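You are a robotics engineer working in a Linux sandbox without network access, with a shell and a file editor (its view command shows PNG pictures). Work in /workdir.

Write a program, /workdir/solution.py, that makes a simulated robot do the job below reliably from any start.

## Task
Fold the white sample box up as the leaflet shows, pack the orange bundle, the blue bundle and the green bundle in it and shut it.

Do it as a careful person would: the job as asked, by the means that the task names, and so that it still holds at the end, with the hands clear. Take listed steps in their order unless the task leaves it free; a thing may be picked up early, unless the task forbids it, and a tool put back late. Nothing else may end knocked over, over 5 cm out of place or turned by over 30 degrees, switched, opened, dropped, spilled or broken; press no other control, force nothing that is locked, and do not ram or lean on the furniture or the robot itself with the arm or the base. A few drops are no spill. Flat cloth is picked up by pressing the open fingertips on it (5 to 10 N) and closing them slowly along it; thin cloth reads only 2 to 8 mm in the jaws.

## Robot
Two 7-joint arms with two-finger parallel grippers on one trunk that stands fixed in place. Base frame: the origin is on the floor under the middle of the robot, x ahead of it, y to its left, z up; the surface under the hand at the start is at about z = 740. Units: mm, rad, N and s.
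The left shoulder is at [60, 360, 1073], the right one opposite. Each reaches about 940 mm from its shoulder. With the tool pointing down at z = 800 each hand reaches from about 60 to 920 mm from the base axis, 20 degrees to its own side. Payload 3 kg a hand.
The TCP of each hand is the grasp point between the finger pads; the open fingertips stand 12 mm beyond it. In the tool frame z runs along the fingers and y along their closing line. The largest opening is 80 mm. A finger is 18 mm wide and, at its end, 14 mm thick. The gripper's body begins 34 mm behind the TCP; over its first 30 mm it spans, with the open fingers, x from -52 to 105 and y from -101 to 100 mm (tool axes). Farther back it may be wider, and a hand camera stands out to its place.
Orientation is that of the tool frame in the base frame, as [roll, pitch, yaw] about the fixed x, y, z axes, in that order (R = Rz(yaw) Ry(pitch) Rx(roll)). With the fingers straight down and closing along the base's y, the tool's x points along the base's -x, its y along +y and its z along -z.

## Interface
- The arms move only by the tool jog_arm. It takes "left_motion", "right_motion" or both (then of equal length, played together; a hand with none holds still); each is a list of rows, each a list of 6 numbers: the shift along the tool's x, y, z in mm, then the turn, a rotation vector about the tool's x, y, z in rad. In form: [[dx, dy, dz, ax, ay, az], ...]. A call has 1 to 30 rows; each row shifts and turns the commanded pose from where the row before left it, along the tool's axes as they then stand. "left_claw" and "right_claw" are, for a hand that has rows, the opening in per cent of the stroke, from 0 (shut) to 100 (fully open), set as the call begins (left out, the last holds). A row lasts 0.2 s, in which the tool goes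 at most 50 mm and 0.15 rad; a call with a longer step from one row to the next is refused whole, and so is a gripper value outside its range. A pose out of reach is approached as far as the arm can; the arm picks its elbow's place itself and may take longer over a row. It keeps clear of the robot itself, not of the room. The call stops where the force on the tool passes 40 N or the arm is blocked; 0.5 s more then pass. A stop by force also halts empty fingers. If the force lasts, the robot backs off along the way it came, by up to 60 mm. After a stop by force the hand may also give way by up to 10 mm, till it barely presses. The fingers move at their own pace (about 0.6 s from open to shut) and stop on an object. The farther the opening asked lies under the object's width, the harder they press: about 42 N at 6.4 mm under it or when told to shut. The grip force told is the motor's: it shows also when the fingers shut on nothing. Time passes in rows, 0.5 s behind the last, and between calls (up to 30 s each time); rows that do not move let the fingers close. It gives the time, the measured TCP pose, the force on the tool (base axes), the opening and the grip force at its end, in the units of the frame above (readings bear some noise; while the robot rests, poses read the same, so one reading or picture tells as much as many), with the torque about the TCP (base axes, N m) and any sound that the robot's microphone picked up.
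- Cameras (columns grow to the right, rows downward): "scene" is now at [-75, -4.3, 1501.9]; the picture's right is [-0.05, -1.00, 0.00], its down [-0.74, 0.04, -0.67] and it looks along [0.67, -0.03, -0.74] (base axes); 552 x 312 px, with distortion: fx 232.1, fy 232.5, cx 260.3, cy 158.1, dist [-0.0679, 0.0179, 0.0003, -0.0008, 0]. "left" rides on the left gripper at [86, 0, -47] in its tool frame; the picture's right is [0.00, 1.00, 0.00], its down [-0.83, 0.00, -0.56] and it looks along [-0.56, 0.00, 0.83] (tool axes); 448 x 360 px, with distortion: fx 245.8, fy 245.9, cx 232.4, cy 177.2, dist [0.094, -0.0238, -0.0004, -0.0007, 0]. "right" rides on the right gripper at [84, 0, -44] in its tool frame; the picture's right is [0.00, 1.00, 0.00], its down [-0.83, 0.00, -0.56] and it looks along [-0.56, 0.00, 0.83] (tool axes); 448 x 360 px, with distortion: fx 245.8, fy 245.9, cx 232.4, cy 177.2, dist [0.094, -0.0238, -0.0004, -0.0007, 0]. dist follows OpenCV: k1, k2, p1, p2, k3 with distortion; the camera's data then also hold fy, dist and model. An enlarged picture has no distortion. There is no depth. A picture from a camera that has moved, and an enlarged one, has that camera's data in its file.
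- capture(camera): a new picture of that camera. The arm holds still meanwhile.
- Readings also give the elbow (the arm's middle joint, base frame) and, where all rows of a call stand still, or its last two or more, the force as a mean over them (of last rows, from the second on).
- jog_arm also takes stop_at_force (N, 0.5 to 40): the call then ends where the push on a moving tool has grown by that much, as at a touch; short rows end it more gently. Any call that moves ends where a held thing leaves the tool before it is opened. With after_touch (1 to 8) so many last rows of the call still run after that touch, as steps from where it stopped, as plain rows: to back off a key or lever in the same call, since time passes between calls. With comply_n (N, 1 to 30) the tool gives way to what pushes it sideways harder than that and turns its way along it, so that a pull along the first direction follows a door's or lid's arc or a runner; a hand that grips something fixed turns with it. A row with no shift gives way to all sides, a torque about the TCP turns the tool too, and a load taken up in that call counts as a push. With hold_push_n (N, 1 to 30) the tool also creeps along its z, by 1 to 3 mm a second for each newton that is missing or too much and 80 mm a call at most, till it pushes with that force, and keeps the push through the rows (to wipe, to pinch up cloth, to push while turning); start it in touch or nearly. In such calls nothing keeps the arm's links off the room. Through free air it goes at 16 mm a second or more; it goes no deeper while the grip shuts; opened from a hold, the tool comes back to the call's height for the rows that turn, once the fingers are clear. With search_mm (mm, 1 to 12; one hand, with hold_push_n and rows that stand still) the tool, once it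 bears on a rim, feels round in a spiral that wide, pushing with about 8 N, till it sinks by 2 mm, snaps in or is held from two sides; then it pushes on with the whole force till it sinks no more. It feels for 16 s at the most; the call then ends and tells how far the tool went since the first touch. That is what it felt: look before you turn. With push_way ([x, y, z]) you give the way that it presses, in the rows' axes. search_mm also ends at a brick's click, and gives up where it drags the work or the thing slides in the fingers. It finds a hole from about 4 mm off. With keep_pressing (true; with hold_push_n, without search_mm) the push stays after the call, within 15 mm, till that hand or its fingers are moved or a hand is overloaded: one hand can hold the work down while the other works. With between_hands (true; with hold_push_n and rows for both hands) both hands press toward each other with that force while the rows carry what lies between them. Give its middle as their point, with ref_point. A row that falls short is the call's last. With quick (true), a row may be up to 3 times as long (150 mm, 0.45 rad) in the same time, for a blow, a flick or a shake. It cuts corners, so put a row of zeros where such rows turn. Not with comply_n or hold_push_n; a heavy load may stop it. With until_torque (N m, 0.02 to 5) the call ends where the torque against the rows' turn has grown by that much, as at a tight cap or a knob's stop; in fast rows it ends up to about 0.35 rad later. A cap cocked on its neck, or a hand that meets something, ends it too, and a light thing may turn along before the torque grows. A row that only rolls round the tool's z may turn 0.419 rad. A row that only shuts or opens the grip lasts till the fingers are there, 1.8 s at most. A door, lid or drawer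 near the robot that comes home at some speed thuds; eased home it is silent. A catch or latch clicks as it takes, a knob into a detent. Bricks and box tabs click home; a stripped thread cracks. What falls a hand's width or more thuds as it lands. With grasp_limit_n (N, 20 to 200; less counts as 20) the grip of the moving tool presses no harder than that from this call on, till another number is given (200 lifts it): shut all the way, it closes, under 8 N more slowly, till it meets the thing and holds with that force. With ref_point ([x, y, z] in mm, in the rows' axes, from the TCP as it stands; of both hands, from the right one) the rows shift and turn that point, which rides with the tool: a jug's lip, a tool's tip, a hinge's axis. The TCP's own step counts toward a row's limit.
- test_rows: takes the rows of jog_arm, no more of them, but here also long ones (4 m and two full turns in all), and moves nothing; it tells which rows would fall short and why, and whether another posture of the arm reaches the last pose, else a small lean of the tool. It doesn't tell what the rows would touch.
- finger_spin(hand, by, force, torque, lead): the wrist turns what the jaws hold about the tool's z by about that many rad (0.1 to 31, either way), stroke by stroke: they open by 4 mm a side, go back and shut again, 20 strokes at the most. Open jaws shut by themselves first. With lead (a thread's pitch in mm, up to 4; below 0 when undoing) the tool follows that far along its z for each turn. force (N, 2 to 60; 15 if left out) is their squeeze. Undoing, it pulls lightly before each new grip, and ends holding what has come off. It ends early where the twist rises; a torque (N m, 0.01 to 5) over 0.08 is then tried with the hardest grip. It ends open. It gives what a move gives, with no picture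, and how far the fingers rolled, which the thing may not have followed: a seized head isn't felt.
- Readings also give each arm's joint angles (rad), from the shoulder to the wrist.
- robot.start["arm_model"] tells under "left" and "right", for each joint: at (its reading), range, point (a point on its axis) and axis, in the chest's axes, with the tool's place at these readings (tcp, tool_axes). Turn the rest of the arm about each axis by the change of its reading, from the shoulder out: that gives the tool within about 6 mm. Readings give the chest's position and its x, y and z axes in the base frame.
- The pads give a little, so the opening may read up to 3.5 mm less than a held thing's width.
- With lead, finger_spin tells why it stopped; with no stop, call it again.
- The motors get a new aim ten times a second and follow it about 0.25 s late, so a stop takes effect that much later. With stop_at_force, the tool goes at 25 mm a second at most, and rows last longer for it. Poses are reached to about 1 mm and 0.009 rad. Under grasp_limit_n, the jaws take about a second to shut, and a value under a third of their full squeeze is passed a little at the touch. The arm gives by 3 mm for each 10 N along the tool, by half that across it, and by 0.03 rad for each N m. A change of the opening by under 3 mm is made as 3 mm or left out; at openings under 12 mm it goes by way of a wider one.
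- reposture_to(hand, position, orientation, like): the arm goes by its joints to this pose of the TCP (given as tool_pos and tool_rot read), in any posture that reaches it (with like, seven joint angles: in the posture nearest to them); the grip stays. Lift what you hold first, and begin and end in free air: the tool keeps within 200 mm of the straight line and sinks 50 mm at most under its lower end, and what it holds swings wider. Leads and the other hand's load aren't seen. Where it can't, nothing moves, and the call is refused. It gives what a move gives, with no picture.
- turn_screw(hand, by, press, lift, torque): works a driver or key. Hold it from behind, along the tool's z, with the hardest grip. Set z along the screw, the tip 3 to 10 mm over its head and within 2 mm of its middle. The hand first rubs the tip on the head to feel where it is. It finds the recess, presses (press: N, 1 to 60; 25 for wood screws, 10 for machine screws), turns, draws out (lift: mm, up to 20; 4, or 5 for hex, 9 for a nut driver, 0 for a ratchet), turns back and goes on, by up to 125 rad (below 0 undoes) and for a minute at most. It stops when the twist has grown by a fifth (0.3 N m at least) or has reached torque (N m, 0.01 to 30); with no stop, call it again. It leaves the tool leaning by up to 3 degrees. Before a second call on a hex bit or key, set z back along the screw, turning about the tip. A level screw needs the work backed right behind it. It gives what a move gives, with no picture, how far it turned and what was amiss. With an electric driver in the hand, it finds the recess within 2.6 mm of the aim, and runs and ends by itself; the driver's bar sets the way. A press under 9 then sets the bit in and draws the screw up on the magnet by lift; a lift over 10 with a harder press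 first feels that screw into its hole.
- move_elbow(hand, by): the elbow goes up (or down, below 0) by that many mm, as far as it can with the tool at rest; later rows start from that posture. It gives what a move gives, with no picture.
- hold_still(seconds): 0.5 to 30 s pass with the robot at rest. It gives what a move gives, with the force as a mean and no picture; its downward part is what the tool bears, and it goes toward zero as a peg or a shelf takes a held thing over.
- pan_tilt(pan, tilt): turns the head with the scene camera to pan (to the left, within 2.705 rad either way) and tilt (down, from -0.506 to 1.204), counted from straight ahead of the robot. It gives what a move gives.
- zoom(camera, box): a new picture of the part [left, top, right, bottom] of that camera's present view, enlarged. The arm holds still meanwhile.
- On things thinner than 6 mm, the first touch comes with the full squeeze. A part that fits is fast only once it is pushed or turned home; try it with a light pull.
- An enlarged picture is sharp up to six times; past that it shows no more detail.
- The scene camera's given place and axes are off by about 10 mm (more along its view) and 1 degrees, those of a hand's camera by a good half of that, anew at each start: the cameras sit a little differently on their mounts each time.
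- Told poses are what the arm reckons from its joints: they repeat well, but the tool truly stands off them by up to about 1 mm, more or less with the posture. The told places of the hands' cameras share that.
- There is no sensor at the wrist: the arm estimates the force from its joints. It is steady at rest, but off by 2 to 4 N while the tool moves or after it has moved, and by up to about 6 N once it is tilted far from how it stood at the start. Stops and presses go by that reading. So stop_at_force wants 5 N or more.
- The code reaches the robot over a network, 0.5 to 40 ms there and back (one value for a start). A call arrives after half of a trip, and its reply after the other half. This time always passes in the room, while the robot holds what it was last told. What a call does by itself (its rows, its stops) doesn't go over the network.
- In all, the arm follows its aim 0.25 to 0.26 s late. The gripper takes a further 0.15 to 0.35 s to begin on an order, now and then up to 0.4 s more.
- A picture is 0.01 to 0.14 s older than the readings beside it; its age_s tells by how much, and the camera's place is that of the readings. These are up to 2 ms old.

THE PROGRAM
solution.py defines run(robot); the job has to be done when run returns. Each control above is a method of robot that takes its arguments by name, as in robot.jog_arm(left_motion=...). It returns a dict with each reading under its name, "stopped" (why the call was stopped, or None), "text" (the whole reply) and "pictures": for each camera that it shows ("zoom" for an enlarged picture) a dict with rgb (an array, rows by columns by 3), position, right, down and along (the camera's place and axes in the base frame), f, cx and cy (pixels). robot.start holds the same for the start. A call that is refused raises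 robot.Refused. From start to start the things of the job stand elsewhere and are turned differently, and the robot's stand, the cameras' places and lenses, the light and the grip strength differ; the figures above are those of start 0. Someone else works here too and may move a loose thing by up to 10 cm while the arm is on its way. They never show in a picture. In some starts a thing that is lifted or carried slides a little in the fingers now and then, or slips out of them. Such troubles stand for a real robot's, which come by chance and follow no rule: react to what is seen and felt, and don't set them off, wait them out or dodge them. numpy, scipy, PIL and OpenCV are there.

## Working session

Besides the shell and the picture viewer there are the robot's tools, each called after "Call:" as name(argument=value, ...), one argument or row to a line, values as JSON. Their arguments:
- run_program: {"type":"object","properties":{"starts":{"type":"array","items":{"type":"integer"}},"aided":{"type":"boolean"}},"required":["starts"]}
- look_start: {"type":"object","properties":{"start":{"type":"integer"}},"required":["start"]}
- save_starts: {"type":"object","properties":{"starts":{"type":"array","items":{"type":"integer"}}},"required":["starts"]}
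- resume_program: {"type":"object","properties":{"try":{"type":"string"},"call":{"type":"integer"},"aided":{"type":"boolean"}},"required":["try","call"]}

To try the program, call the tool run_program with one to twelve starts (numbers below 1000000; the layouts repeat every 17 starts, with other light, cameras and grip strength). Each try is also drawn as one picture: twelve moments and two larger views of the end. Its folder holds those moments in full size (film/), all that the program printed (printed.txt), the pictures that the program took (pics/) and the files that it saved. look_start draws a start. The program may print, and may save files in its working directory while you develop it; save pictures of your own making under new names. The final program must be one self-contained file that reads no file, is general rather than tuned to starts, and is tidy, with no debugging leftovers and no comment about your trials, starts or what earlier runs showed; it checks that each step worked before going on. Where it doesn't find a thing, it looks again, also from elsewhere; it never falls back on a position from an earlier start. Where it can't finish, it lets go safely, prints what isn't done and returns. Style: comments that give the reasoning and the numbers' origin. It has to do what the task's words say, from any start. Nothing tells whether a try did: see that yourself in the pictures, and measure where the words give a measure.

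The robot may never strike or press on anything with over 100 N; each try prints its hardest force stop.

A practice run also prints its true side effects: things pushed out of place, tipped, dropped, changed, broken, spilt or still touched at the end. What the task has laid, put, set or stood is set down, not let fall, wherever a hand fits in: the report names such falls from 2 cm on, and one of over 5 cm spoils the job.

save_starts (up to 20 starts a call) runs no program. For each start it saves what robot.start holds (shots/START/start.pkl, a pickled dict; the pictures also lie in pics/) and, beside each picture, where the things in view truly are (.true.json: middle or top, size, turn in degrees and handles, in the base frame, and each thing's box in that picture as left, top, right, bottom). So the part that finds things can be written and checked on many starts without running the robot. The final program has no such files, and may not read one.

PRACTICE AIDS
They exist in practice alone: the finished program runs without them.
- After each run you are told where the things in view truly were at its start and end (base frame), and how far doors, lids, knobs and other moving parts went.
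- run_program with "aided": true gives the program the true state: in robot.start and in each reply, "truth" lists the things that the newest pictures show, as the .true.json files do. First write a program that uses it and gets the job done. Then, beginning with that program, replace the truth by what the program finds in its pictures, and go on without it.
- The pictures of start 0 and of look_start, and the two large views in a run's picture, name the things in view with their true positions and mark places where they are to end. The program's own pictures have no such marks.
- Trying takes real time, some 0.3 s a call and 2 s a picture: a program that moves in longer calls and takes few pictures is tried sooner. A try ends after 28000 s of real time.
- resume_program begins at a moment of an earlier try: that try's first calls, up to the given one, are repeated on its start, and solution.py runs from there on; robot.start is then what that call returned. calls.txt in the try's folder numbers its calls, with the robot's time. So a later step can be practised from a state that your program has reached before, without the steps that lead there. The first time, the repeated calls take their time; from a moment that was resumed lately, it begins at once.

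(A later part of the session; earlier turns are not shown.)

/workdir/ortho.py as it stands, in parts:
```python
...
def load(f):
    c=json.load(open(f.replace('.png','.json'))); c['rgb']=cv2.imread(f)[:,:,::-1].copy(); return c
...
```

```bash
cd /workdir; cat chk.py t.py fake.py boxmodel.py mont.py ortho.py last.sh
```

```text
import sys,pickle
exec(open('lib0.py').read().replace("'log.txt'","'/tmp/log.txt'"))
exec(open('boxmodel.py').read())
from fake import *
exec(open('st.py').read()); exec(open('st2.py').read()); exec(open('st3.py').read()); exec(open('exp.py').read())
def mk(box=(571,-52,0)):
    f=Fake(pickle.load(open('shots/0/start.pkl','rb')),box); j=Job(f)
    j.log=lambda t:print('%-8s'%t,f.report()); return f,j
exec(open('chk.py').read()); LOG=lambda *a:0
f,j=mk((526,-52,0)); elbows(j)
f.report(); lidup(j); shut(j)
"""offline kinematic stand-in: reach, joint limits, arm-arm clearance"""
import numpy as np, pickle
from scipy.spatial.transform import Rotation as Rot
AM=pickle.load(open('/workdir/shots/0/start.pkl','rb'))['arm_model']
def rv(a,t):
    K=np.array([[0,-a[2],a[1]],[a[2],0,-a[0]],[-a[1],a[0],0]]); return np.eye(3)+np.sin(t)*K+(1-np.cos(t))*K@K
def fk(h,q):
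    m=AM[h]; R=np.eye(3); p=np.array([0,0,1073.]); P=[];A=[]
    for i in range(7):
        a=np.array(m['axis'][i]); a/=np.linalg.norm(a); pt=np.array(m['point'][i]); P.append(R@pt+p); A.append(R@a)
        Ri=rv(a,q[i]-m['at'][i]); p=p+R@(pt-Ri@pt); R=R@Ri
    return R@np.array(m['tcp'])+p,R@Rot.from_matrix(np.array(m['tool_axes']).T).as_matrix(),np.array(P),np.array(A)
def jac(p,P,A): return np.vstack([np.cross(A,p-P).T/300,A.T])
def ik(h,q,p,R,n=12):
    lim=np.array(AM[h]['range']); q=q.copy()
    for _ in range(n):
        p0,R0,P,A=fk(h,q); e=np.r_[(p-p0)/300,Rot.from_matrix(R@R0.T).as_rotvec()]
        if np.abs(e).max()<3e-4: break
        J=jac(p0,P,A); W=np.ones(7)
        for k in range(2):
            Jw=J*W; dq=W*(Jw.T@np.linalg.solve(Jw@Jw.T+1e-3*np.eye(6),e))
            bad=((q+dq<lim[:,0])|(q+dq>lim[:,1]))
            if not bad.any(): break
            W[bad]=0
        q=np.clip(q+np.clip(dq,-.3,.3),lim[:,0],lim[:,1])
    p0,R0,_,_=fk(h,q); return q,np.linalg.norm(p-p0)+300*Rot.from_matrix(R@R0.T).magnitude()
def spheres(h,q,op=80):
    p,R,P,A=fk(h,q); w=P[5]; b=A[5]*(-1 if h=='left' else 1); f=-A[4] if (P[3]-w)@A[4]<0 else A[4]
    C=[];N=[]
    def cap(name,a,c,r,r2=None):
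        n=max(1,int(np.linalg.norm(c-a)/(r*.6)))
        for t in np.linspace(0,1,n+1): C.append(np.r_[a+(c-a)*t,r+((r2 or r)-r)*t]); N.append(name)
    T=lambda *v:p+R@np.array(v,float)
    cap('bulge',w,w+82*b,50,44); cap('bulge',w+85*b,w+70*b+150*f,38); cap('fore',w+190*f+15*b,w+380*f,58)
    cap('l6',w,T(0,0,-207),48); cap('l6',T(0,0,-140),T(0,0,-248),46)
    cap('nub',T(0,-80,-125),T(0,80,-125),28)
    for z in(-52,-72,-92): cap('body',T(0,-83,z),T(0,83,z),21)
    cap('black',T(-40,-6,-57),T(-40,-6,-74),14); cap('black',T(-40,6,-57),T(-40,6,-74),14)
    cap('cam',T(94,0,-60),T(94,0,-62),19); cap('bar',T(30,0,-95),T(85,0,-68),7)
    for s in(-1,1): cap('finger',T(0,s*(op/2+6.5),4),T(0,s*(op/2+6.5),-4),8); cap('finger',T(0,s*(op/2+9),-10),T(0,s*(op/2+16),-28),9)
    return np.array(C),N
class Fake:
    class Refused(Exception): pass
    def __init__(s,start,box=None):
        s.q={h:np.array(start[h+'_joint angles'],float) for h in('left','right')}; s.op={'left':80,'right':80}; s.t=0
        s.cmd={h:fk(h,s.q[h])[:2] for h in s.q}; s.box=box; s.reset(); s.start=s.reply(); s.obst=None
    def reset(s): s.clr=(1e9,''); s.short={'left':0,'right':0}; s.low=(1e9,''); s.q4=9; s.lim=(9,''); s.xmax=0; s.bx=(1e9,'')
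    def report(s):
        r='arms %3.0f %s | short %.0f %.0f | low %.0f %s | q4min %.2f | lim %.2f %s | xmax %.0f | box %.0f %s'%(*s.clr,s.short['left'],s.short['right'],*s.low,s.q4,*s.lim,s.xmax,*(s.bx if s.bx[0]<1e8 else (0,'-'))); s.reset(); return r
    def reply(s):
        r={'stopped':None,'text':'','time_s':s.t,'pictures':{}}
        for h in s.q:
            p,R,P,A=fk(h,s.q[h]); r.update({h+'_tool_pos':p,h+'_tool_rot':Rot.from_matrix(R).as_euler('xyz'),h+'_wrist_force':np.zeros(3),h+'_opening':s.op[h],h+'_joint angles':s.q[h],h+'_elbow':P[3],h+'_finger_force':0})
        if s.box is not None: r['truth']=[{'name':'white sample box','centre':[s.box[0],s.box[1],741.5],'yaw':s.box[2]-90,'tilt':0}]
        return r
    def check(s):
        (a,na),(b,nb)=[spheres(h,s.q[h],s.op[h]) for h in('left','right')]
        d=np.linalg.norm(a[:,None,:3]-b[None,:,:3],axis=2)-a[:,None,3]-b[None,:,3]; i,j=np.unravel_index(d.argmin(),d.shape)
        s.clr=min(s.clr,(d[i,j],na[i]+'/'+nb[j]))
        for c,n,h in((a,na,'left'),(b,nb,'right')):
            z=c[:,2]-c[:,3]-740+1e3*(np.array(n)=='finger'); s.low=min(s.low,(z.min(),h[0]+n[z.argmin()])); s.q4=min(s.q4,s.q[h][3])
            lim=np.array(AM[h]['range']); m=np.minimum(s.q[h]-lim[:,0],lim[:,1]-s.q[h]); s.lim=min(s.lim,(m.min(),h[0]+str(m.argmin()+1))); s.xmax=max(s.xmax,(c[:,0]+c[:,3]).max())
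            if s.obst is not None:
                pts,names=s.obst; d=np.linalg.norm(c[:,None,:3]-pts[None],axis=2)-c[:,3:]+1e3*(np.array(n)=='finger')[:,None]; i,j=np.unravel_index(d.argmin(),d.shape); s.bx=min(s.bx,(d[i,j],h[0]+n[i]+'/'+names[j]))
    def jog_arm(s,left_motion=None,right_motion=None,left_claw=None,right_claw=None,**kw):
        M={h:m for h,m in(('left',left_motion),('right',right_motion)) if m}
        for h,c in(('left',left_claw),('right',right_claw)):
            if c is not None: s.op[h]=c*.8
        n=len(next(iter(M.values())))
        for i in range(n):
            for h in M:
                p,R=s.cmd[h]; r=np.array(M[h][i]); s.cmd[h]=(p+R@r[:3],R@Rot.from_rotvec(r[3:]).as_matrix())
                s.q[h],e=ik(h,s.q[h],*s.cmd[h]); s.short[h]=max(s.short[h],e)
            s.check()
        s.t+=.2*n+.5; return s.reply()
    def move_elbow(s,hand,by):
        z=fk(hand,s.q[hand])[2][3][2]+by; sg=1 if hand=='left' else -1
        for _ in range(200):
            p,R,P,A=fk(hand,s.q[hand])
            if (P[3][2]-z)*np.sign(by)>=0: break
            n=np.linalg.svd(jac(p,P,A))[2][-1]; n*=np.sign(n[2])*(-np.sign(by))
            s.q[hand],_=ik(hand,s.q[hand]+.02*n,*s.cmd[hand])
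        s.t+=2; return s.reply()
    def hold_still(s,seconds): s.t+=seconds; return s.reply()
    def zoom(s,**k): return s.reply()
    def capture(s,**k): return s.reply()
# panel: parent, hinge point (flat u,v), hinge axis (u,v) such that + folds up, outline (flat u,v)
def _sym(p): return p+[(u,-v) for u,v in p[::-1]]
PANELS={'floor':(None,None,None,_sym([(-61.4,126.3),(61.4,126.3)])),
 'FW':('floor',(-61.4,0),(0,1),_sym([(-114.3,127.5),(-61.4,127.5)])),
 'WT':('FW',(-114.3,0),(0,1),_sym([(-121.3,123),(-114.3,123)])),
 'IW':('WT',(-121.3,0),(0,1),_sym([(-171.5,120.5),(-121.3,123)])),
 'BW':('floor',(61.4,0),(0,-1),_sym([(61.4,126.3),(114.5,126.3)])),
 'LID':('BW',(114.5,0),(0,-1),_sym([(114.5,122.3),(227.5,122.3)])),
 'TK':('LID',(227.5,0),(0,-1),_sym([(227.5,117),(273,105.5)]))}
for _s,_n in((1,'L'),(-1,'R')):
    _m=lambda p:[(u,_s*v) for u,v in p]
    PANELS[_n+'S']=('floor',(0,_s*126.3),(_s,0),_m([(-58.5,126.3),(58.5,126.3),(58.5,179.5),(-58.5,179.5)]))
    PANELS[_n+'W']=('LID',(0,_s*122.3),(_s,0),_m([(121,122.3),(221,122.3),(208,157),(185,162),(160,160),(140,150),(126,138)]))
    for _e,_k in((-1,'F'),(1,'B')):
        PANELS[_n+_k]=(_n+'S',(_e*58.5,0),(0,-_e),_m([(_e*58.5,129),(_e*118,129),(_e*118,167),(_e*98,177),(_e*58.5,177)]))
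def panel_frames(A):
    F={}
    for n,(par,pt,ax,_) in PANELS.items():
        if par is None: F[n]=(np.eye(3),V(0,0,1.5)); continue
        R,t=F[par]; r=rot(V(*ax,0),A.get(n,0)); p=V(*pt,0); F[n]=(R@r,t+R@(p-r@p))
    return F
def cloud(A,c,B,step=8):
    import cv2
    F=panel_frames(A); P=[];N=[]
    for n,(_,_,_,o) in PANELS.items():
        o=np.array(o,np.float32); pts=[a+(b-a)*t for a,b in zip(o,np.roll(o,1,0)) for t in np.linspace(0,1,int(np.linalg.norm(b-a)/step)+2)]
        pts+=[(u,v) for u in np.arange(o[:,0].min(),o[:,0].max(),20) for v in np.arange(o[:,1].min(),o[:,1].max(),20) if cv2.pointPolygonTest(o,(float(u),float(v)),False)>0]
        p=np.c_[np.array(pts),np.zeros(len(pts))]; P.append((p@F[n][0].T+F[n][1])@B.T+c); N+=[n]*len(p)
    return np.vstack(P),N
import sys
from PIL import Image
def mont(files,out,cols=2,scale=1.0):
    ims=[Image.open(f).convert('RGB') if isinstance(f,str) else f for f in files]
    ims=[i.resize((int(i.width*scale),int(i.height*scale)),Image.LANCZOS) for i in ims]
    w=max(i.width for i in ims);h=max(i.height for i in ims)
    rows=(len(ims)+cols-1)//cols
    M=Image.new('RGB',(w*cols,h*rows))
    for k,i in enumerate(ims): M.paste(i,((k%cols)*w,(k//cols)*h))
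    M.save(out)
if __name__=='__main__':
    mont(sys.argv[4:],sys.argv[1],int(sys.argv[2]),float(sys.argv[3]))
import numpy as np, cv2, json
def load(f):
    c=json.load(open(f.replace('.png','.json'))); c['rgb']=cv2.imread(f)[:,:,::-1].copy(); return c
def project(c,P):
    d=np.asarray(P,float)-np.array(c['position']); z=d@np.array(c['along']); x=d@np.array(c['right'])/z; y=d@np.array(c['down'])/z
    k=c.get('dist')
    if k is not None:
        r2=x*x+y*y; g=1+k[0]*r2+k[1]*r2*r2+k[4]*r2**3
        x,y=x*g+2*k[2]*x*y+k[3]*(r2+2*x*x),y*g+k[2]*(r2+2*y*y)+2*k[3]*x*y
    return np.stack([c['f']*x+c['cx'],c.get('fy',c['f'])*y+c['cy']],-1)
def ortho(cs,x0,x1,y0,y1,z,s):
    xs=np.arange(x1,x0,-1/s); ys=np.arange(y1,y0,-1/s)
    P=np.stack(np.broadcast_arrays(xs[:,None],ys[None,:],z),-1)
    out=np.zeros(P.shape,np.uint8)
    for c in cs:
        uv=project(c,P).astype(np.float32); h,w=c['rgb'].shape[:2]
        m=(uv[...,0]>=0)&(uv[...,0]<=w-1)&(uv[...,1]>=0)&(uv[...,1]<=h-1)
        im=cv2.remap(c['rgb'],uv[...,0],uv[...,1],cv2.INTER_CUBIC); out[m]=im[m]
    return out
ls -d /workdir/runs/* | tail -1
```

View /workdir/start0/pics/000_scene.png

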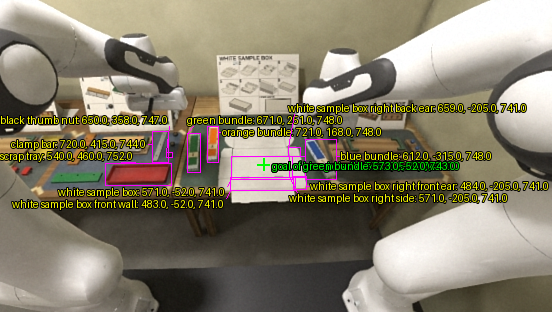

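```bash
cd /workdir; ls runs | tail -12; ls shots/0 shots/0/pics; cat runs/*028*/log.txt | cut -c1-260; nproc; free -g
```

```text
027_start0
028_start0
029_start0
030_start0
031_start0
032_start0
033_start0
034_start0
035_start0
036_start0
037_start0
038_start0
shots/0:
pics
start.pkl

shots/0/pics:
000_left.json
000_left.png
000_left.true.json
000_right.json
000_right.png
000_right.true.json
000_scene.json
000_scene.png
000_scene.true.json
press #7 t14 [-7.6  6.9 24. ] [-0.7  0.7  0.7] [-0.3 -0.1 -0.3] box=([571,-52,741.0],-90,0)
56 #9 t18 [-6.4  6.1 23.1] [-2.2 -6.5  4.1] [ 0.  -2.6  1.7] RS=55.1 box=([572,-52,741.0],-90,0)
over #10 t20 [-4.5  6.2 25.1] [ -6.4 -10.1  18.9] [ 0.2 -3.1  6.1] RB=-22.5 RF=-22.5 RS=146.0 box=([572,-52,741.0],-90,0)
held #11 t29 [-4.8  6.4 25.2] [-2.1 -2.5  7.6] [ 0.4 -0.5  2.1] RB=-58.3 RF=-58.3 RS=154.7 box=([572,-52,741.0],-90,0)
off #12 t32 [-4.3  5.7 24.1] [-1.7  2.2 -0.4] [-0.2 -0.2 -0.3] RB=-30.9 RF=-30.9 RS=91.1 box=([572,-52,741.0],-90,0)
press #17 t40 [-2.5 -0.6  1.1] [-7.3 -5.3 26.5] [ 0.3 -0.2  3.3] RB=-30.9 RF=-30.9 RS=91.1 box=([572,-52,741.0],-90,0)
56 #19 t44 [-0.9  5.5  3.1] [-5.4 -4.5 23.7] [ 0.6 -0.2  3.3] LS=54.8 RB=-30.9 RF=-30.9 RS=91.1 box=([572,-52,741.0],-90,0)
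over #20 t47 [-5.9 12.8 18.7] [-3.4 -4.4 25.1] [ 0.7 -0.2  3.3] LB=-20.2 LF=-20.2 LS=145.0 RB=-30.9 RF=-30.9 RS=91.1 box=([572,-52,741.0],-90,0)
held #21 t55 [-1.9  6.8 10.2] [-3.5 -4.6 25.3] [ 0.8 -0.2  3.3] LB=-49.8 LF=-49.9 LS=152.2 RB=-30.9 RF=-30.9 RS=91.1 box=([572,-52,741.0],-90,0)
off #22 t58 [-3.2  0.6  0.9] [-3.6 -4.5 25.1] [ 0.5 -0.1  3.3] LB=-25.4 LF=-25.5 LS=89.7 RB=-30.9 RF=-30.9 RS=91.1 box=([572,-52,741.0],-90,0)
press #26 t66 [-7.7  3.3 20.6] [-0.6  2.2 -0.1] [0.9 0.6 0.9] LB=-25.4 LS=89.6 RB=-30.9 RF=-30.9 RS=91.1 box=([572,-52,742.0],-90,0)
in #28 t71 [-7.6  3.1 20.3] [-1.   1.8  0.7] [0.4 0.5 0.6] LB=-25.4 LW=0.1 RB=-30.9 RF=-29.6 RS=91.1 box=([572,-52,742.0],-90,0)
top #29 t76 [-7.4  3.1 20.4] [-1.1  1.   1.2] [0.2 0.2 1.8] LB=-25.4 LW=0.1 RB=-30.9 RF=147.1 RS=83.5 box=([572,-52,742.0],-90,0)
back #31 t84 [-7.3  2.6 20.2] [0.8 1.2 0.3] [-0.2  0.1  0.8] LB=-25.4 LW=0.1 RB=-30.9 RF=85.2 RS=83.5 box=([572,-52,742.0],-90,0)
off #32 t87 [-7.5  2.9 20.6] [ 0.7  1.8 -0.5] [ 0.1 -0.7  1.8] LB=-25.4 LW=0.1 RB=-30.9 RF=85.2 RS=83.5 box=([572,-52,742.0],-90,0)
in #34 t92 [-7.6  3.  20.4] [-2.1  0.9  0.1] [0.3 0.3 1. ] LB=-25.4 LS=89.6 LW=0.1 RB=-23.6 RF=85.2 RS=84.0 box=([572,-52,742.0],-90,0)
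top #35 t98 [-7.7  3.1 20.5] [-1.   2.  -0.1] [ 0.1 -0.9  1.4] LB=-25.4 LW=0.1 RB=148.3 RF=85.2 RS=83.2 box=([572,-52,742.0],-90,0)
back #37 t106 [-7.6  2.8 20.4] [-0.6  0.7  0. ] [ 0.5 -1.4  1. ] LB=-25.4 LS=89.6 LW=0.1 RB=86.2 RF=85.2 RS=82.9 box=([572,-52,742.0],-90,0)
off #38 t108 [-6.9  2.3 19.7] [-1.5  0.3 -0.1] [ 1.1 -2.   1.1] LB=-25.4 LS=89.6 LW=0.1 RB=85.7 RF=85.2 RS=82.9 box=([572,-52,742.0],-90,0)
press #42 t113 [-1.8 -0.6  0.7] [-7.6 -0.1 20.4] [ 0.9 -0.6  3.6] LB=-25.4 LF=-25.4 LS=89.6 LW=0.1 RB=85.7 RS=82.9 box=([572,-52,742.0],-90,0)
in #44 t119 [-1.   0.1  2.3] [-7.4  0.  20.3] [ 1.  -0.5  3.6] LB=-25.4 LF=-27.0 LS=89.1 RB=85.7 box=([572,-52,742.0],-90,0)
top #45 t125 [-0.7 -0.8  1.5] [-6.7  0.3 20.2] [ 1.1 -0.5  3.6] LB=-25.4 LF=147.9 LS=83.2 RB=85.7 RW=0.1 box=([573,-52,742.0],-90,0)
back #47 t132 [-2.1 -0.8  0.8] [-6.8  0.4 20.5] [ 1.1 -0.5  3.6] LB=-25.4 LF=84.3 LS=83.3 RB=85.7 RW=0.1 box=([573,-52,742.0],-90,0)
off #48 t134 [-2.8 -0.7 -0.1] [-6.4  0.5 19.5] [ 1.1 -0.5  3.6] LB=-25.4 LF=84.3 LS=83.3 RB=85.7 RW=0.1 box=([573,-52,742.0],-90,0)
in #50 t140 [-2.8  1.8  2. ] [-6.7  0.4 20.3] [ 1.1 -0.5  3.6] LB=-25.4 LF=84.3 LS=83.3 LW=0.1 RB=85.7 RS=82.9 RW=0.1 box=([573,-52,742.0],-90,0)
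top #51 t146 [-1.5 -0.4  3.1] [-6.4  0.7 20.3] [ 1.2 -0.5  3.6] LB=148.8 LF=84.3 LS=80.9 LW=0.1 RB=85.7 RW=0.1 box=([573,-52,742.0],-90,0)
back #53 t154 [-1.3  0.6  0.3] [-6.4  0.9 20.4] [ 1.2 -0.5  3.6] LB=86.4 LF=84.3 LS=80.6 LW=0.1 RB=85.7 RS=82.9 RW=0.1 box=([573,-52,742.0],-90,0)
off #54 t156 [-1.2  0.6  1.3] [-6.3  0.7 20.1] [ 1.2 -0.5  3.6] LB=86.4 LF=84.3 LS=80.6 LW=0.1 RB=85.7 RS=82.9 RW=0.1 box=([573,-52,742.0],-90,0)
press #59 t164 [-7.2  8.  25.4] [1.9 3.  2.2] [-1.1 -2.5  0.7] LB=86.4 LF=84.3 LS=80.6 LW=0.1 RB=85.7 RS=82.9 box=([573,-52,741.0],-90,0)
under #60 t165 [-7.2  8.3 25.7] [0.9 0.5 2.2] [-0.5 -1.8  1.3] LB=86.4 LF=84.3 LS=80.6 LW=0.1 RB=85.7 RF=85.2 box=([573,-52,741.0],-90,0)
F3 #61 t166 [-6.3  6.9 25.3] [0.1 0.6 1.1] [-0.8 -2.   0.3] FW=3.4 IW=1.0 LB=86.4 LF=84.3 LS=80.6 LW=0.1 RB=85.7 RF=85.2 WT=1.3 box=([573,-52,741.0],-90,0)
F10 #62 t167 [-6.1  7.  25.2] [-0.4  1.3  0.2] [-1.2 -1.8  0.5] FW=9.0 IW=3.9 LB=86.4 LF=84.3 LS=80.6 LW=0.1 RB=85.7 RF=85.2 WT=4.5 box=([573,-52,741.0],-90,0)
F20 #63 t168 [-5.5  6.4 24.8] [ 1.4  0.4 -2. ] [-1.2 -1.8  0.1] FW=16.5 IW=6.9 LB=86.4 LF=84.3 LS=80.6 LW=0.1 RB=85.7 RF=85.2 WT=7.9 box=([573,-52,741.0],-90,0)
F32 #64 t169 [-5.2  6.3 25.1] [ 1.8  2.1 -1.1] [-1.1 -1.7  0.3] FW=28.3 IW=7.2 LB=86.4 LF=84.3 LS=80.6 LW=0.1 RB=85.7 RF=85.2 WT=8.3 box=([573,-53,742.0],-90,0)
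F45 #65 t170 [-5.9  7.3 25.5] [-1.5  2.5  0.2] [-1.5 -1.7  0.5] FW=41.5 IW=7.2 LB=86.4 LF=84.3 LS=80.6 LW=0.1 RB=85.7 RF=85.2 WT=8.0 box=([573,-53,741.0],-90,0)
F60 #66 t171 [-4.7  6.  24.9] [-2.3  1.7  1.7] [-1.  -1.4  0.8] FW=56.6 IW=7.0 LB=86.4 LF=84.3 LS=80.6 LW=0.1 RB=85.7 RF=85.2 WT=7.9 box=([573,-53,741.0],-90,0)
F75 #67 t172 [-4.9  6.  25. ] [-1.9  0.7  0.7] [-1.1 -1.3  0.7] FW=71.7 IW=6.7 LB=86.4 LF=85.5 LS=80.6 RB=85.7 RF=86.2 RS=82.9 WT=7.5 box=([573,-53,741.0],-90,0)
F28 #68 t175 [-4.8  5.6 24.8] [2.5 1.5 2.7] [-1.2 -1.4  0.9] FW=32.4 IW=1.4 LB=86.4 LF=85.5 LS=80.6 LW=0.1 RB=85.7 RF=85.5 WT=1.4 box=([573,-53,741.0],-90,0)
press #72 t179 [-8.7  6.4 25.3] [2.4 1.2 2.2] [-1.5 -1.4  1.1] FW=32.3 IW=1.4 LB=86.3 LS=80.6 LW=0.1 RB=85.7 RF=85.5 WT=1.4 box=([574,-53,741.0],-90,0)
C-138 #73 t180 [-8.4  6.1 25.2] [0.4 0.7 1.3] [-1.2 -1.7  1. ] BW=0.5 FW=38.1 IW=1.4 LB=86.3 LS=80.6 LW=0.1 RB=85.7 RF=85.5 WT=1.4 box=([574,-53,742.0],-90,1)
C-108 #74 t182 [-7.5  5.8 25.3] [-0.9  0.4  2.8] [-0.5 -1.4  0.3] BW=3.1 FW=55.3 IW=1.8 LB=86.3 LS=80.6 LW=0.1 RB=85.7 RF=85.5 WT=2.4 box=([574,-53,745.0],-90,3)
C-70 #75 t184 [-6.5  5.1 24. ] [-2.   1.7  1.9] [-1.  -1.3  0.2] BW=1.8 FW=79.0 IW=3.6 LB=86.3 LW=0.1 RB=85.7 RF=87.6 RS=82.9 WT=4.6 box=([574,-53,743.0],-90,2)
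C-52 #76 t185 [-6.6  5.4 24.9] [-1.   2.8  2.2] [-1.  -1.3  0.1] BW=1.1 FW=90.5 IW=3.8 LB=86.3 LW=0.1 RB=85.7 RF=90.4 RS=82.9 WT=4.8 box=([574,-53,743.0],-90,1)
C-39 #77 t186 [-6.3  4.8 24.7] [-3.2  2.   4.9] [-2.2 -1.4  0.7] BW=0.5 FW=92.6 IW=10.6 LB=86.3 LW=0.1 RB=85.7 RF=110.6 RS=82.5 WT=12.9 box=([574,-53,742.0],-90,0)
C-25 #78 t187 [-5.6  4.2 24.1] [-2.9 -0.3 10.7] [-1.7 -1.4  2.4] FW=93.7 IW=13.0 LB=86.3 LW=0.1 RB=85.7 RF=124.9 RS=82.1 WT=39.2 box=([574,-54,741.0],-90,0)
z38 l35 #79 t188 [-6.   4.6 24.3] [-2.1  0.  10.1] [-0.6 -1.3  3.4] FW=93.1 IW=11.8 LB=86.3 LW=0.1 RB=85.7 RF=117.9 RS=82.0 WT=58.2 box=([574,-54,741.0],-90,0)
z32 l30 #80 t188 [-4.5  3.8 23.4] [-6.3 -2.6 24.4] [-1.6 -1.3  8.7] FW=93.0 IW=13.6 LB=86.3 LW=0.1 RB=85.7 RF=116.8 RS=82.0 WT=64.1 box=([574,-54,741.0],-90,0)
z26 l30 #81 t189 [-6.5  4.1 25.7] [-6.6 -4.8 36.1] [-2.  -1.4 13.1] FW=92.8 IW=14.4 LB=86.3 LW=0.1 RB=85.7 RF=115.6 RS=82.6 WT=65.9 box=([574,-54,741.0],-90,0)
STOP stopped in row 1 (right hand): the force on the tool passed its limit at 54 N (the readings are from after the
z20 l30 #82 t190 [-0.7 -0.3  2. ] [0.7 0.6 9.9] [0. 0. 0.] FW=91.5 IW=11.2 LB=86.3 LW=0.1 RB=85.7 RF=103.4 RS=83.8 WT=65.2 box=([576,-53,741.0],-90,0)
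o34 #84 t192 [-3.   1.7  4.5] [1.3 1.  8. ] [ 1.1 -0.2 -0.7] FW=89.9 IW=47.3 LB=86.3 LW=0.1 RB=85.7 RF=90.1 RS=90.2 WT=98.0 box=([576,-53,741.0],-90,0)
        o 34.4 1.6 tip [-46.  -70.2  21.7]
o30 #85 t194 [-2.9  0.7  3.7] [0.5 0.2 4.1] [ 1.4 -0.5 -1.2] FW=89.9 IW=55.4 LB=86.2 LW=0.1 RB=85.7 RF=89.6 RS=90.2 WT=97.8 box=([574,-54,741.0],-90,0)
        o 30.8 0.9 tip [-47.1 -70.5  15.8]
l-12 #86 t196 [-3.5  1.1  4.3] [0.6 1.3 2.9] [ 1.7 -0.7 -0.7] FW=89.8 IW=61.7 LB=86.2 LW=0.1 RB=85.7 RF=89.6 RS=90.2 WT=96.9 box=([573,-53,741.0],-90,0)
        o 31.0 6.5 tip [-50.2 -70.7  14.6]
shut #87 t197 [-1.6  0.5  3.4] [-4.6 -1.   6.7] [-0.7 -0.3 -0.3] FW=90.4 IW=107.2 LB=86.1 LW=0.1 RB=85.6 RF=89.9 RS=90.2 WT=73.1 box=([577,-53,741.0],-90,0)
        o 12.2 39.8 tip [-55.3 -70.3  14.6]
l-8 #88 t199 [-4.   0.7  4.5] [3.4 1.7 2.8] [ 2.4 -0.4 -1.3] FW=90.4 IW=107.1 LB=86.1 LW=0.1 RB=85.6 RF=89.9 RS=90.2 WT=73.1 box=([575,-53,742.0],-90,0)
        o 10.8 33.7 tip [-56.8 -70.4  14. ]
l-4 #89 t201 [-3.9  0.3  4.5] [2.8 1.1 1.6] [ 1.6 -0.1 -1.5] BW=0.2 FW=90.4 IW=107.3 LB=86.1 LW=0.1 RB=85.6 RF=89.9 RS=90.2 WT=73.0 box=([574,-53,742.0],-90,0)
        o 9.7 28.9 tip [-57.4 -70.1  14.1]
l0 #90 t202 [-4.1  0.2  4.4] [2.6 1.6 2.6] [ 1.2 -0.2 -2.5] FW=90.0 IW=107.7 LB=86.1 LW=0.1 RB=85.6 RF=89.6 RS=90.2 WT=72.5 box=([574,-53,741.0],-90,0)
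        o 9.1 42.0 tip [-57.3 -70.2  13.5]
SOUND heard click, click
l-8 #91 t204 [-4.2  0.2  4.1] [3.9 2.1 5.9] [ 2.5  0.1 -0.3] BW=1.1 FW=90.4 IW=101.0 LB=86.1 LW=0.1 RB=85.6 RF=89.9 RS=90.3 WT=79.5 box=([573,-53,743.0],-90,1)
        o 10.3 41.6 tip [-58.2 -69.9  15.2]
l-16 #92 t206 [-4.7  0.3  4.3] [2.8 1.6 7.8] [3.  0.1 0.5] BW=1.3 FW=90.5 IW=97.8 LB=86.1 LW=0.1 RB=85.6 RF=89.9 RS=90.3 WT=82.7 box=([573,-53,743.0],-90,1)
        o 12.5 42.6 tip [-59.2 -69.9  15.6]
l-24 #93 t207 [-4.6  0.1  4.3] [0.6 1.2 8.9] [3.  0.1 1.2] BW=1.6 FW=90.5 IW=95.5 LB=86.1 LW=0.1 RB=85.6 RF=89.9 RS=90.3 WT=85.0 box=([573,-53,743.0],-90,2)
        o 15.4 42.0 tip [-60.4 -69.8  15.9]
open #94 t209 [-3.2 -0.3  3.7] [-6.  -0.2 11.2] [0. 0. 0.] FW=89.5 IW=94.7 LB=86.1 LW=0.1 RB=85.6 RF=89.6 RS=90.3 WT=84.5 box=([574,-53,741.0],-90,0)
        o 35.3 0.1 tip [-65.1 -70.5  15.6]
off #96 t212 [-2.   0.6  1.5] [-1.8 -1.2 -2.2] [ 0.5  0.1 -3.8] FW=89.5 IW=94.7 LB=86.1 LS=90.6 LW=0.1 RB=85.6 RF=89.6 RS=90.3 WT=84.5 box=([576,-53,742.0],-90,0)
        o 36.3 0.2 tip [-47.7 -69.9  96.2]
2
               total        used        free      shared  buff/cache   available
Mem:               3           0           3           0           0           3
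Swap:              0           0           0
```

```bash
cd /workdir; cat > /tmp/a.py <<'E'
import pickle,json,glob,numpy as np
np.set_printoptions(precision=1,suppress=True,linewidth=200)
for i in range(17):
    s=pickle.load(open(f'shots/{i}/start.pkl','rb')); T={}
    for f in glob.glob(f'shots/{i}/pics/*.true.json'):
        d=json.load(open(f)); d=d if isinstance(d,list) else d.get('things',d)
        for t in d: T[t['name']]=t
    b=T['white sample box']
    a=np.radians(b['yaw']+90); B=np.array([[np.cos(a),-np.sin(a)],[np.sin(a),np.cos(a)]])
    print(i,'box',b['centre'],b['yaw'],'L',s['left_tool_pos'],'R',s['right_tool_pos'],s['chest position'],s['head pan, tilt'])
    print('      ',[(n[0],(B.T@(np.array(T[n+' bundle']['centre'][:2])-b['centre'][:2])).round(),round((T[n+' bundle']['yaw']-b['yaw'])%180-90)) for n in('orange','green','blue') if n+' bundle' in T])
print(json.dumps(T['white sample box'])); print(json.dumps(T['orange bundle'])); print(s.keys()); print({k:(v if k!='rgb' else v.shape) for k,v in s['pictures']['scene'].items()})
E
python3 /tmp/a.py; python3 mont.py v/a.png 3 1.0 shots/{1,2,3,4,5,6,7,8,9,10,11,12}/pics/000_scene.png
```

```text
0 box [571.0, -52.0, 741.0] -90.0 L [620.8, 313.6, 984.5] R [495.8, -244.6, 987.1] [-0.0, 0.2, 1073.1] [-0.049, 0.834]
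       [('o', array([150., 220.]), 3), ('g', array([100., 303.]), 5), ('b', array([  41., -263.]), 14)]
1 box [582.0, -143.0, 741.0] -95.0 L [511.4, 177.5, 1058.5] R [580.8, -382.9, 990.9] [0.2, 0.1, 1072.9] [-0.349, 0.817]
       [('o', array([-30., 252.]), 6), ('g', array([-10., 332.]), 8), ('b', array([  30., -217.]), 14)]
2 box [660.0, -161.0, 741.0] 92.0 L [617.0, 148.7, 1039.2] R [552.2, -387.2, 1037.3] [-0.2, -0.2, 1073.0] [-0.134, 0.845]
       [('o', array([   4., -294.]), -6), ('g', array([  66., -372.]), -2), ('b', array([  1., 213.]), -7)]
3 box [587.0, -117.0, 741.0] -90.0 L [495.1, 189.8, 1080.6] R [587.8, -310.6, 994.4] [-0.0, -0.1, 1072.9] [-0.202, 0.845]
       [('o', array([ 59., 244.]), 2), ('g', array([169., 333.]), 0), ('b', array([  12., -232.]), 19)]
4 box [563.0, -58.0, 741.0] -84.0 L [498.1, 252.7, 1044.7] R [596.8, -323.2, 998.9] [-0.1, -0.1, 1072.9] [-0.04, 0.822]
       [('o', array([ 63., 223.]), -9), ('g', array([161., 311.]), -11), ('b', array([  80., -262.]), -19)]
5 box [582.0, -170.0, 741.0] -68.0 L [534.6, 176.9, 1076.8] R [432.8, -308.8, 1080.0] [-0.1, -0.2, 1072.9] [-0.127, 0.813]
       [('o', array([216., 191.]), -12), ('g', array([223., 290.]), -22), ('b', array([   4., -250.]), -20)]
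6 box [573.0, -61.0, 741.0] -100.0 L [538.6, 177.2, 999.2] R [574.6, -262.6, 1079.9] [0.2, -0.1, 1073.1] [0.021, 0.812]
       [('o', array([ 78., 266.]), 5), ('g', array([-16., 344.]), 0), ('b', array([ 119., -231.]), 16)]
7 box [555.0, -131.0, 741.0] -82.0 L [568.4, 212.0, 981.2] R [595.2, -315.5, 1027.5] [-0.0, 0.0, 1072.9] [-0.117, 0.866]
       [('o', array([126., 224.]), -12), ('g', array([ 50., 324.]), -13), ('b', array([ 120., -234.]), -14)]
8 box [546.0, -51.0, 741.0] -97.0 L [567.8, 240.6, 1026.1] R [574.5, -289.2, 1013.3] [-0.2, -0.0, 1073.0] [-0.075, 0.855]
       [('o', array([ 94., 236.]), 3), ('g', array([ 12., 300.]), 4), ('b', array([  69., -256.]), 2)]
9 box [592.0, -16.0, 741.0] -81.0 L [546.5, 217.6, 1029.6] R [591.4, -244.5, 972.5] [-0.0, 0.0, 1072.9] [-0.024, 0.838]
       [('o', array([ 54., 232.]), -3), ('g', array([134., 308.]), -12), ('b', array([  57., -253.]), -1)]
10 box [591.0, 33.0, 741.0] -94.0 L [537.9, 267.8, 1037.3] R [650.2, -154.5, 990.4] [0.1, 0.0, 1073.3] [0.108, 0.827]
       [('o', array([ 82., 242.]), 4), ('g', array([ 73., 323.]), 12), ('b', array([  66., -260.]), 5)]
11 box [585.0, -101.0, 741.0] -97.0 L [586.7, 200.2, 1065.1] R [531.0, -311.6, 1077.2] [0.0, 0.1, 1072.9] [-0.211, 0.871]
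       [('o', array([ 69., 224.]), 10), ('g', array([ 43., 323.]), 5), ('b', array([  11., -253.]), 17)]
12 box [590.0, 48.0, 741.0] -95.0 L [519.6, 324.2, 1004.1] R [653.5, -209.9, 1037.1] [-0.0, -0.1, 1072.9] [0.049, 0.819]
       [('o', array([ 67., 233.]), 3), ('g', array([ 83., 317.]), 4), ('b', array([  62., -246.]), 14)]
13 box [607.0, 37.0, 741.0] -95.0 L [461.2, 328.6, 1079.5] R [636.9, -132.8, 1057.1] [0.0, 0.2, 1072.9] [0.037, 0.803]
       [('o', array([164., 264.]), 4), ('g', array([ 44., 322.]), 5), ('b', array([  36., -234.]), 12)]
14 box [584.0, -86.0, 741.0] -84.0 L [549.4, 219.9, 1057.9] R [487.1, -221.2, 1057.3] [0.0, -0.0, 1072.9] [-0.164, 0.88]
       [('o', array([-16., 222.]), -6), ('g', array([ 21., 292.]), -2), ('b', array([ -22., -274.]), -7)]
15 box [591.0, -148.0, 741.0] -83.0 L [494.3, 144.5, 1038.2] R [501.8, -321.1, 977.3] [-0.1, 0.1, 1072.8] [-0.22, 0.848]
       [('o', array([ 65., 260.]), -2), ('g', array([ 63., 353.]), -8), ('b', array([ -35., -212.]), -9)]
16 box [604.0, -26.0, 741.0] -87.0 L [493.7, 192.6, 988.8] R [630.4, -175.7, 1042.6] [0.1, 0.0, 1073.0] [0.01, 0.82]
       [('o', array([118., 268.]), 1), ('g', array([ 13., 350.]), -7), ('b', array([  80., -219.]), -6)]
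{"name": "white sample box", "centre": [604.0, -26.0, 741.0], "size": [253.0, 123.0, 3.0], "yaw": -87.0, "tilt": 0, "foot_top_z": [740.0, 743.0], "box": [-2, 129, 175, 213]}
{"name": "orange bundle", "centre": [708.0, 248.0, 748.0], "size": [222.0, 44.0, 16.0], "yaw": 4.0, "tilt": 0, "foot_top_z": [740.0, 756.0], "box": [248, 170, 280, 274]}
dict_keys(['stopped', 'text', 'time_s', 'left_tool_pos', 'left_tool_rot', 'left_wrist_force', 'left_torque', 'left_opening', 'left_finger_force', 'left_joint angles', 'left_elbow', 'right_tool_pos', 'right_tool_rot', 'right_wrist_force', 'right_torque', 'right_opening', 'right_finger_force', 'right_joint angles', 'right_elbow', 'chest position', 'chest axes', 'head pan, tilt', 'pictures', 'arm_model'])
{'position': array([ -74.1,    1.1, 1503.1]), 'right': array([ 0., -1.,  0.]), 'down': array([-0.7, -0. , -0.7]), 'along': array([ 0.7,  0. , -0.7]), 'f': 265.9, 'cx': 260.3, 'cy': 158.1, 'fy': 266.4, 'dist': array([-0.1,  0. ,  0. , -0. ,  0. ]), 'model': 'radial', 'age_s': 0.05, 'rgb': (312, 552, 3)}
```

View /workdir/v/a.png

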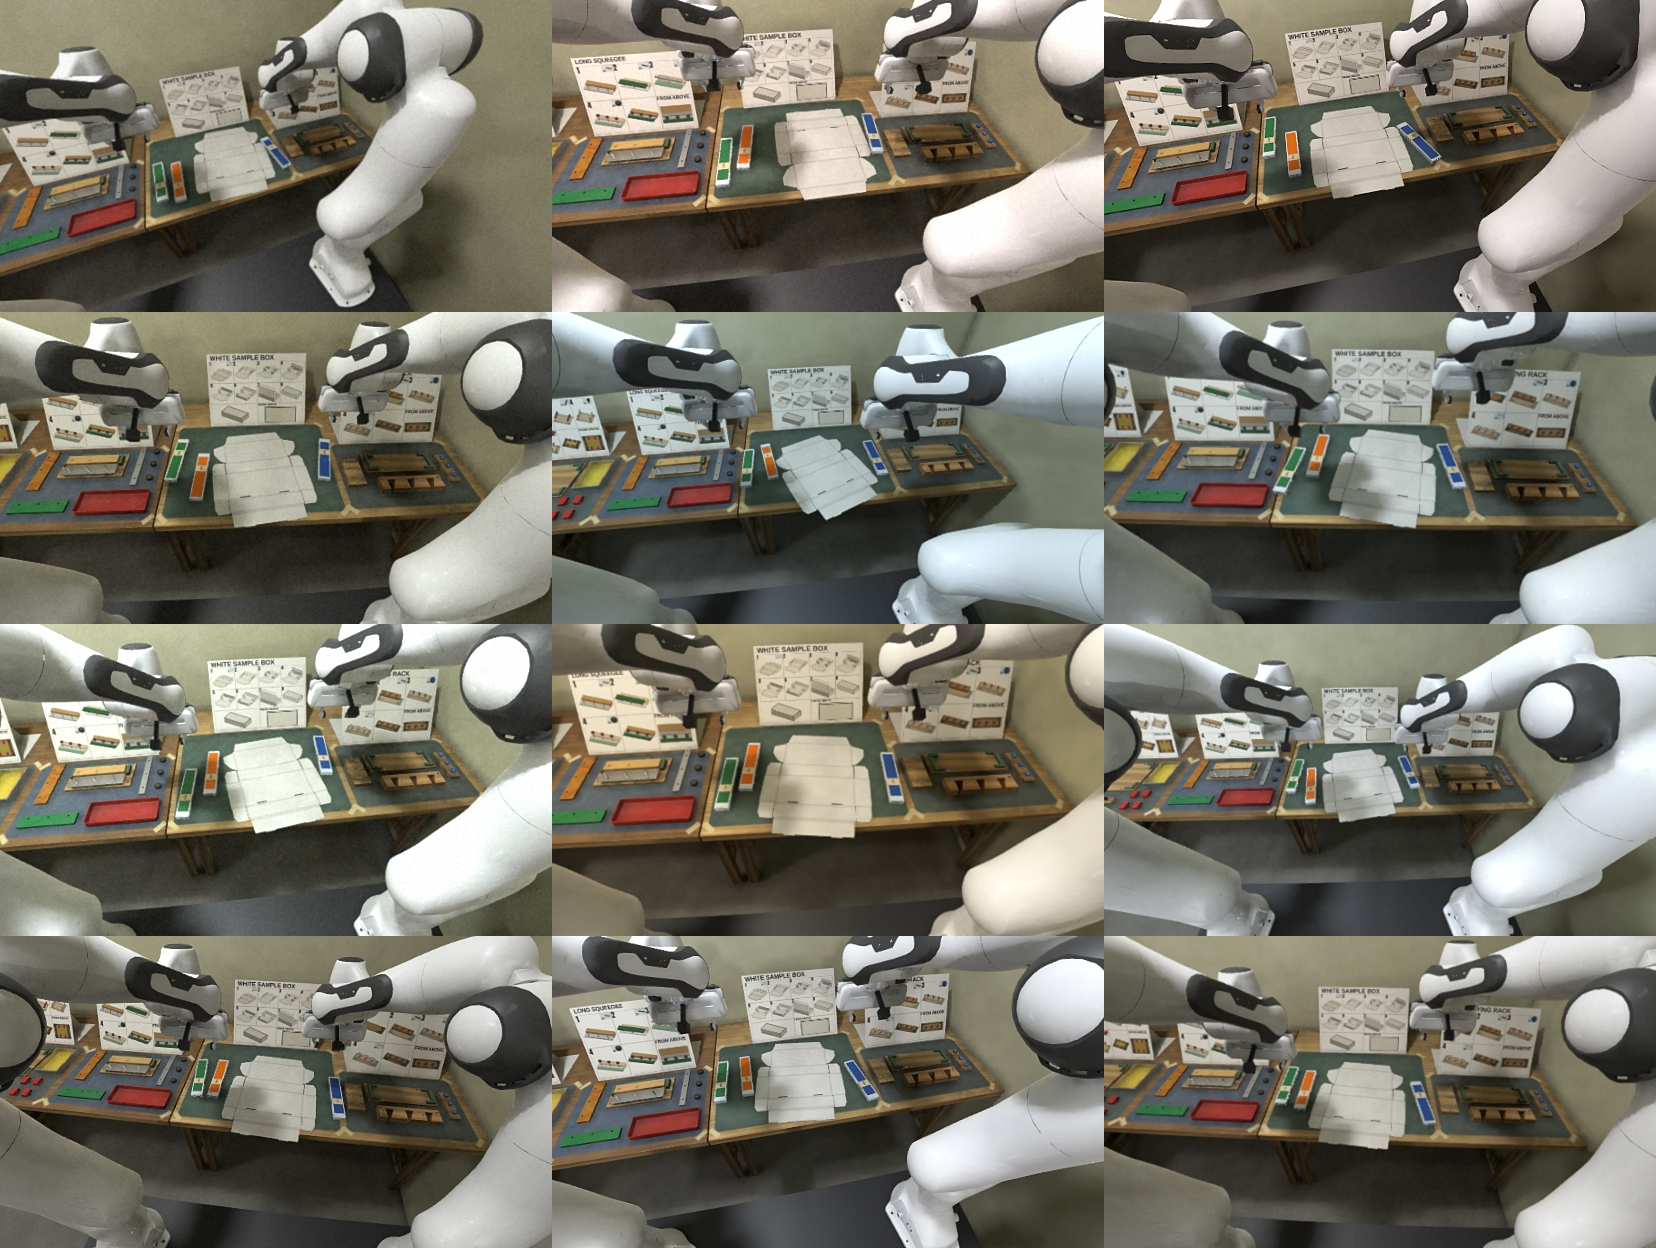

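```bash
cd /workdir; ls runs/028_start0/pics runs/038_start0/pics runs/037_start0/pics; cat runs/028_start0/pics/*zoom.json | head -40; python3 mont.py v/a.png 2 1.0 $(ls runs/028_start0/pics/*zoom*.png | tail -1) $(ls runs/038_start0/pics/*zoom*.png | sed -n '1p;4p;$p')
```

```text
runs/028_start0/pics:
000_left.json
000_left.png
000_right.json
000_right.png
000_scene.json
000_scene.png
108_zoom.json
108_zoom.png
124_zoom.json
124_zoom.png

runs/037_start0/pics:
176_zoom.json
176_zoom.png
178_scene.json
178_scene.png
182_scene.json
182_scene.png
188_scene.json
188_scene.png
192_scene.json
192_scene.png
198_scene.json
198_scene.png
202_scene.json
202_scene.png
205_scene.json
205_scene.png
209_scene.json
209_scene.png
215_zoom.json
215_zoom.png
223_scene.json
223_scene.png

runs/038_start0/pics:
227_scene.json
227_scene.png
237_zoom.json
237_zoom.png
245_zoom.json
245_zoom.png
250_zoom.json
250_zoom.png
257_zoom.json
257_zoom.png
263_zoom.json
263_zoom.png
277_zoom.json
277_zoom.png
281_scene.json
281_scene.png
282_zoom.json
282_zoom.png
{"position": [-75.6, -4.1, 1501.9], "right": [-0.0481, -0.9988, 0.0001], "down": [-0.7399, 0.0355, -0.6718], "along": [0.671, -0.0324, -0.7407], "f": 806.2, "cx": 259.1, "cy": 150.5, "age_s": 0.109}{"position": [-75.0, -4.3, 1501.9], "right": [-0.0481, -0.9988, 0.0], "down": [-0.7402, 0.0357, -0.6715], "along": [0.6707, -0.0322, -0.741], "f": 806.2, "cx": 259.1, "cy": 150.5, "age_s": 0.121}
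```

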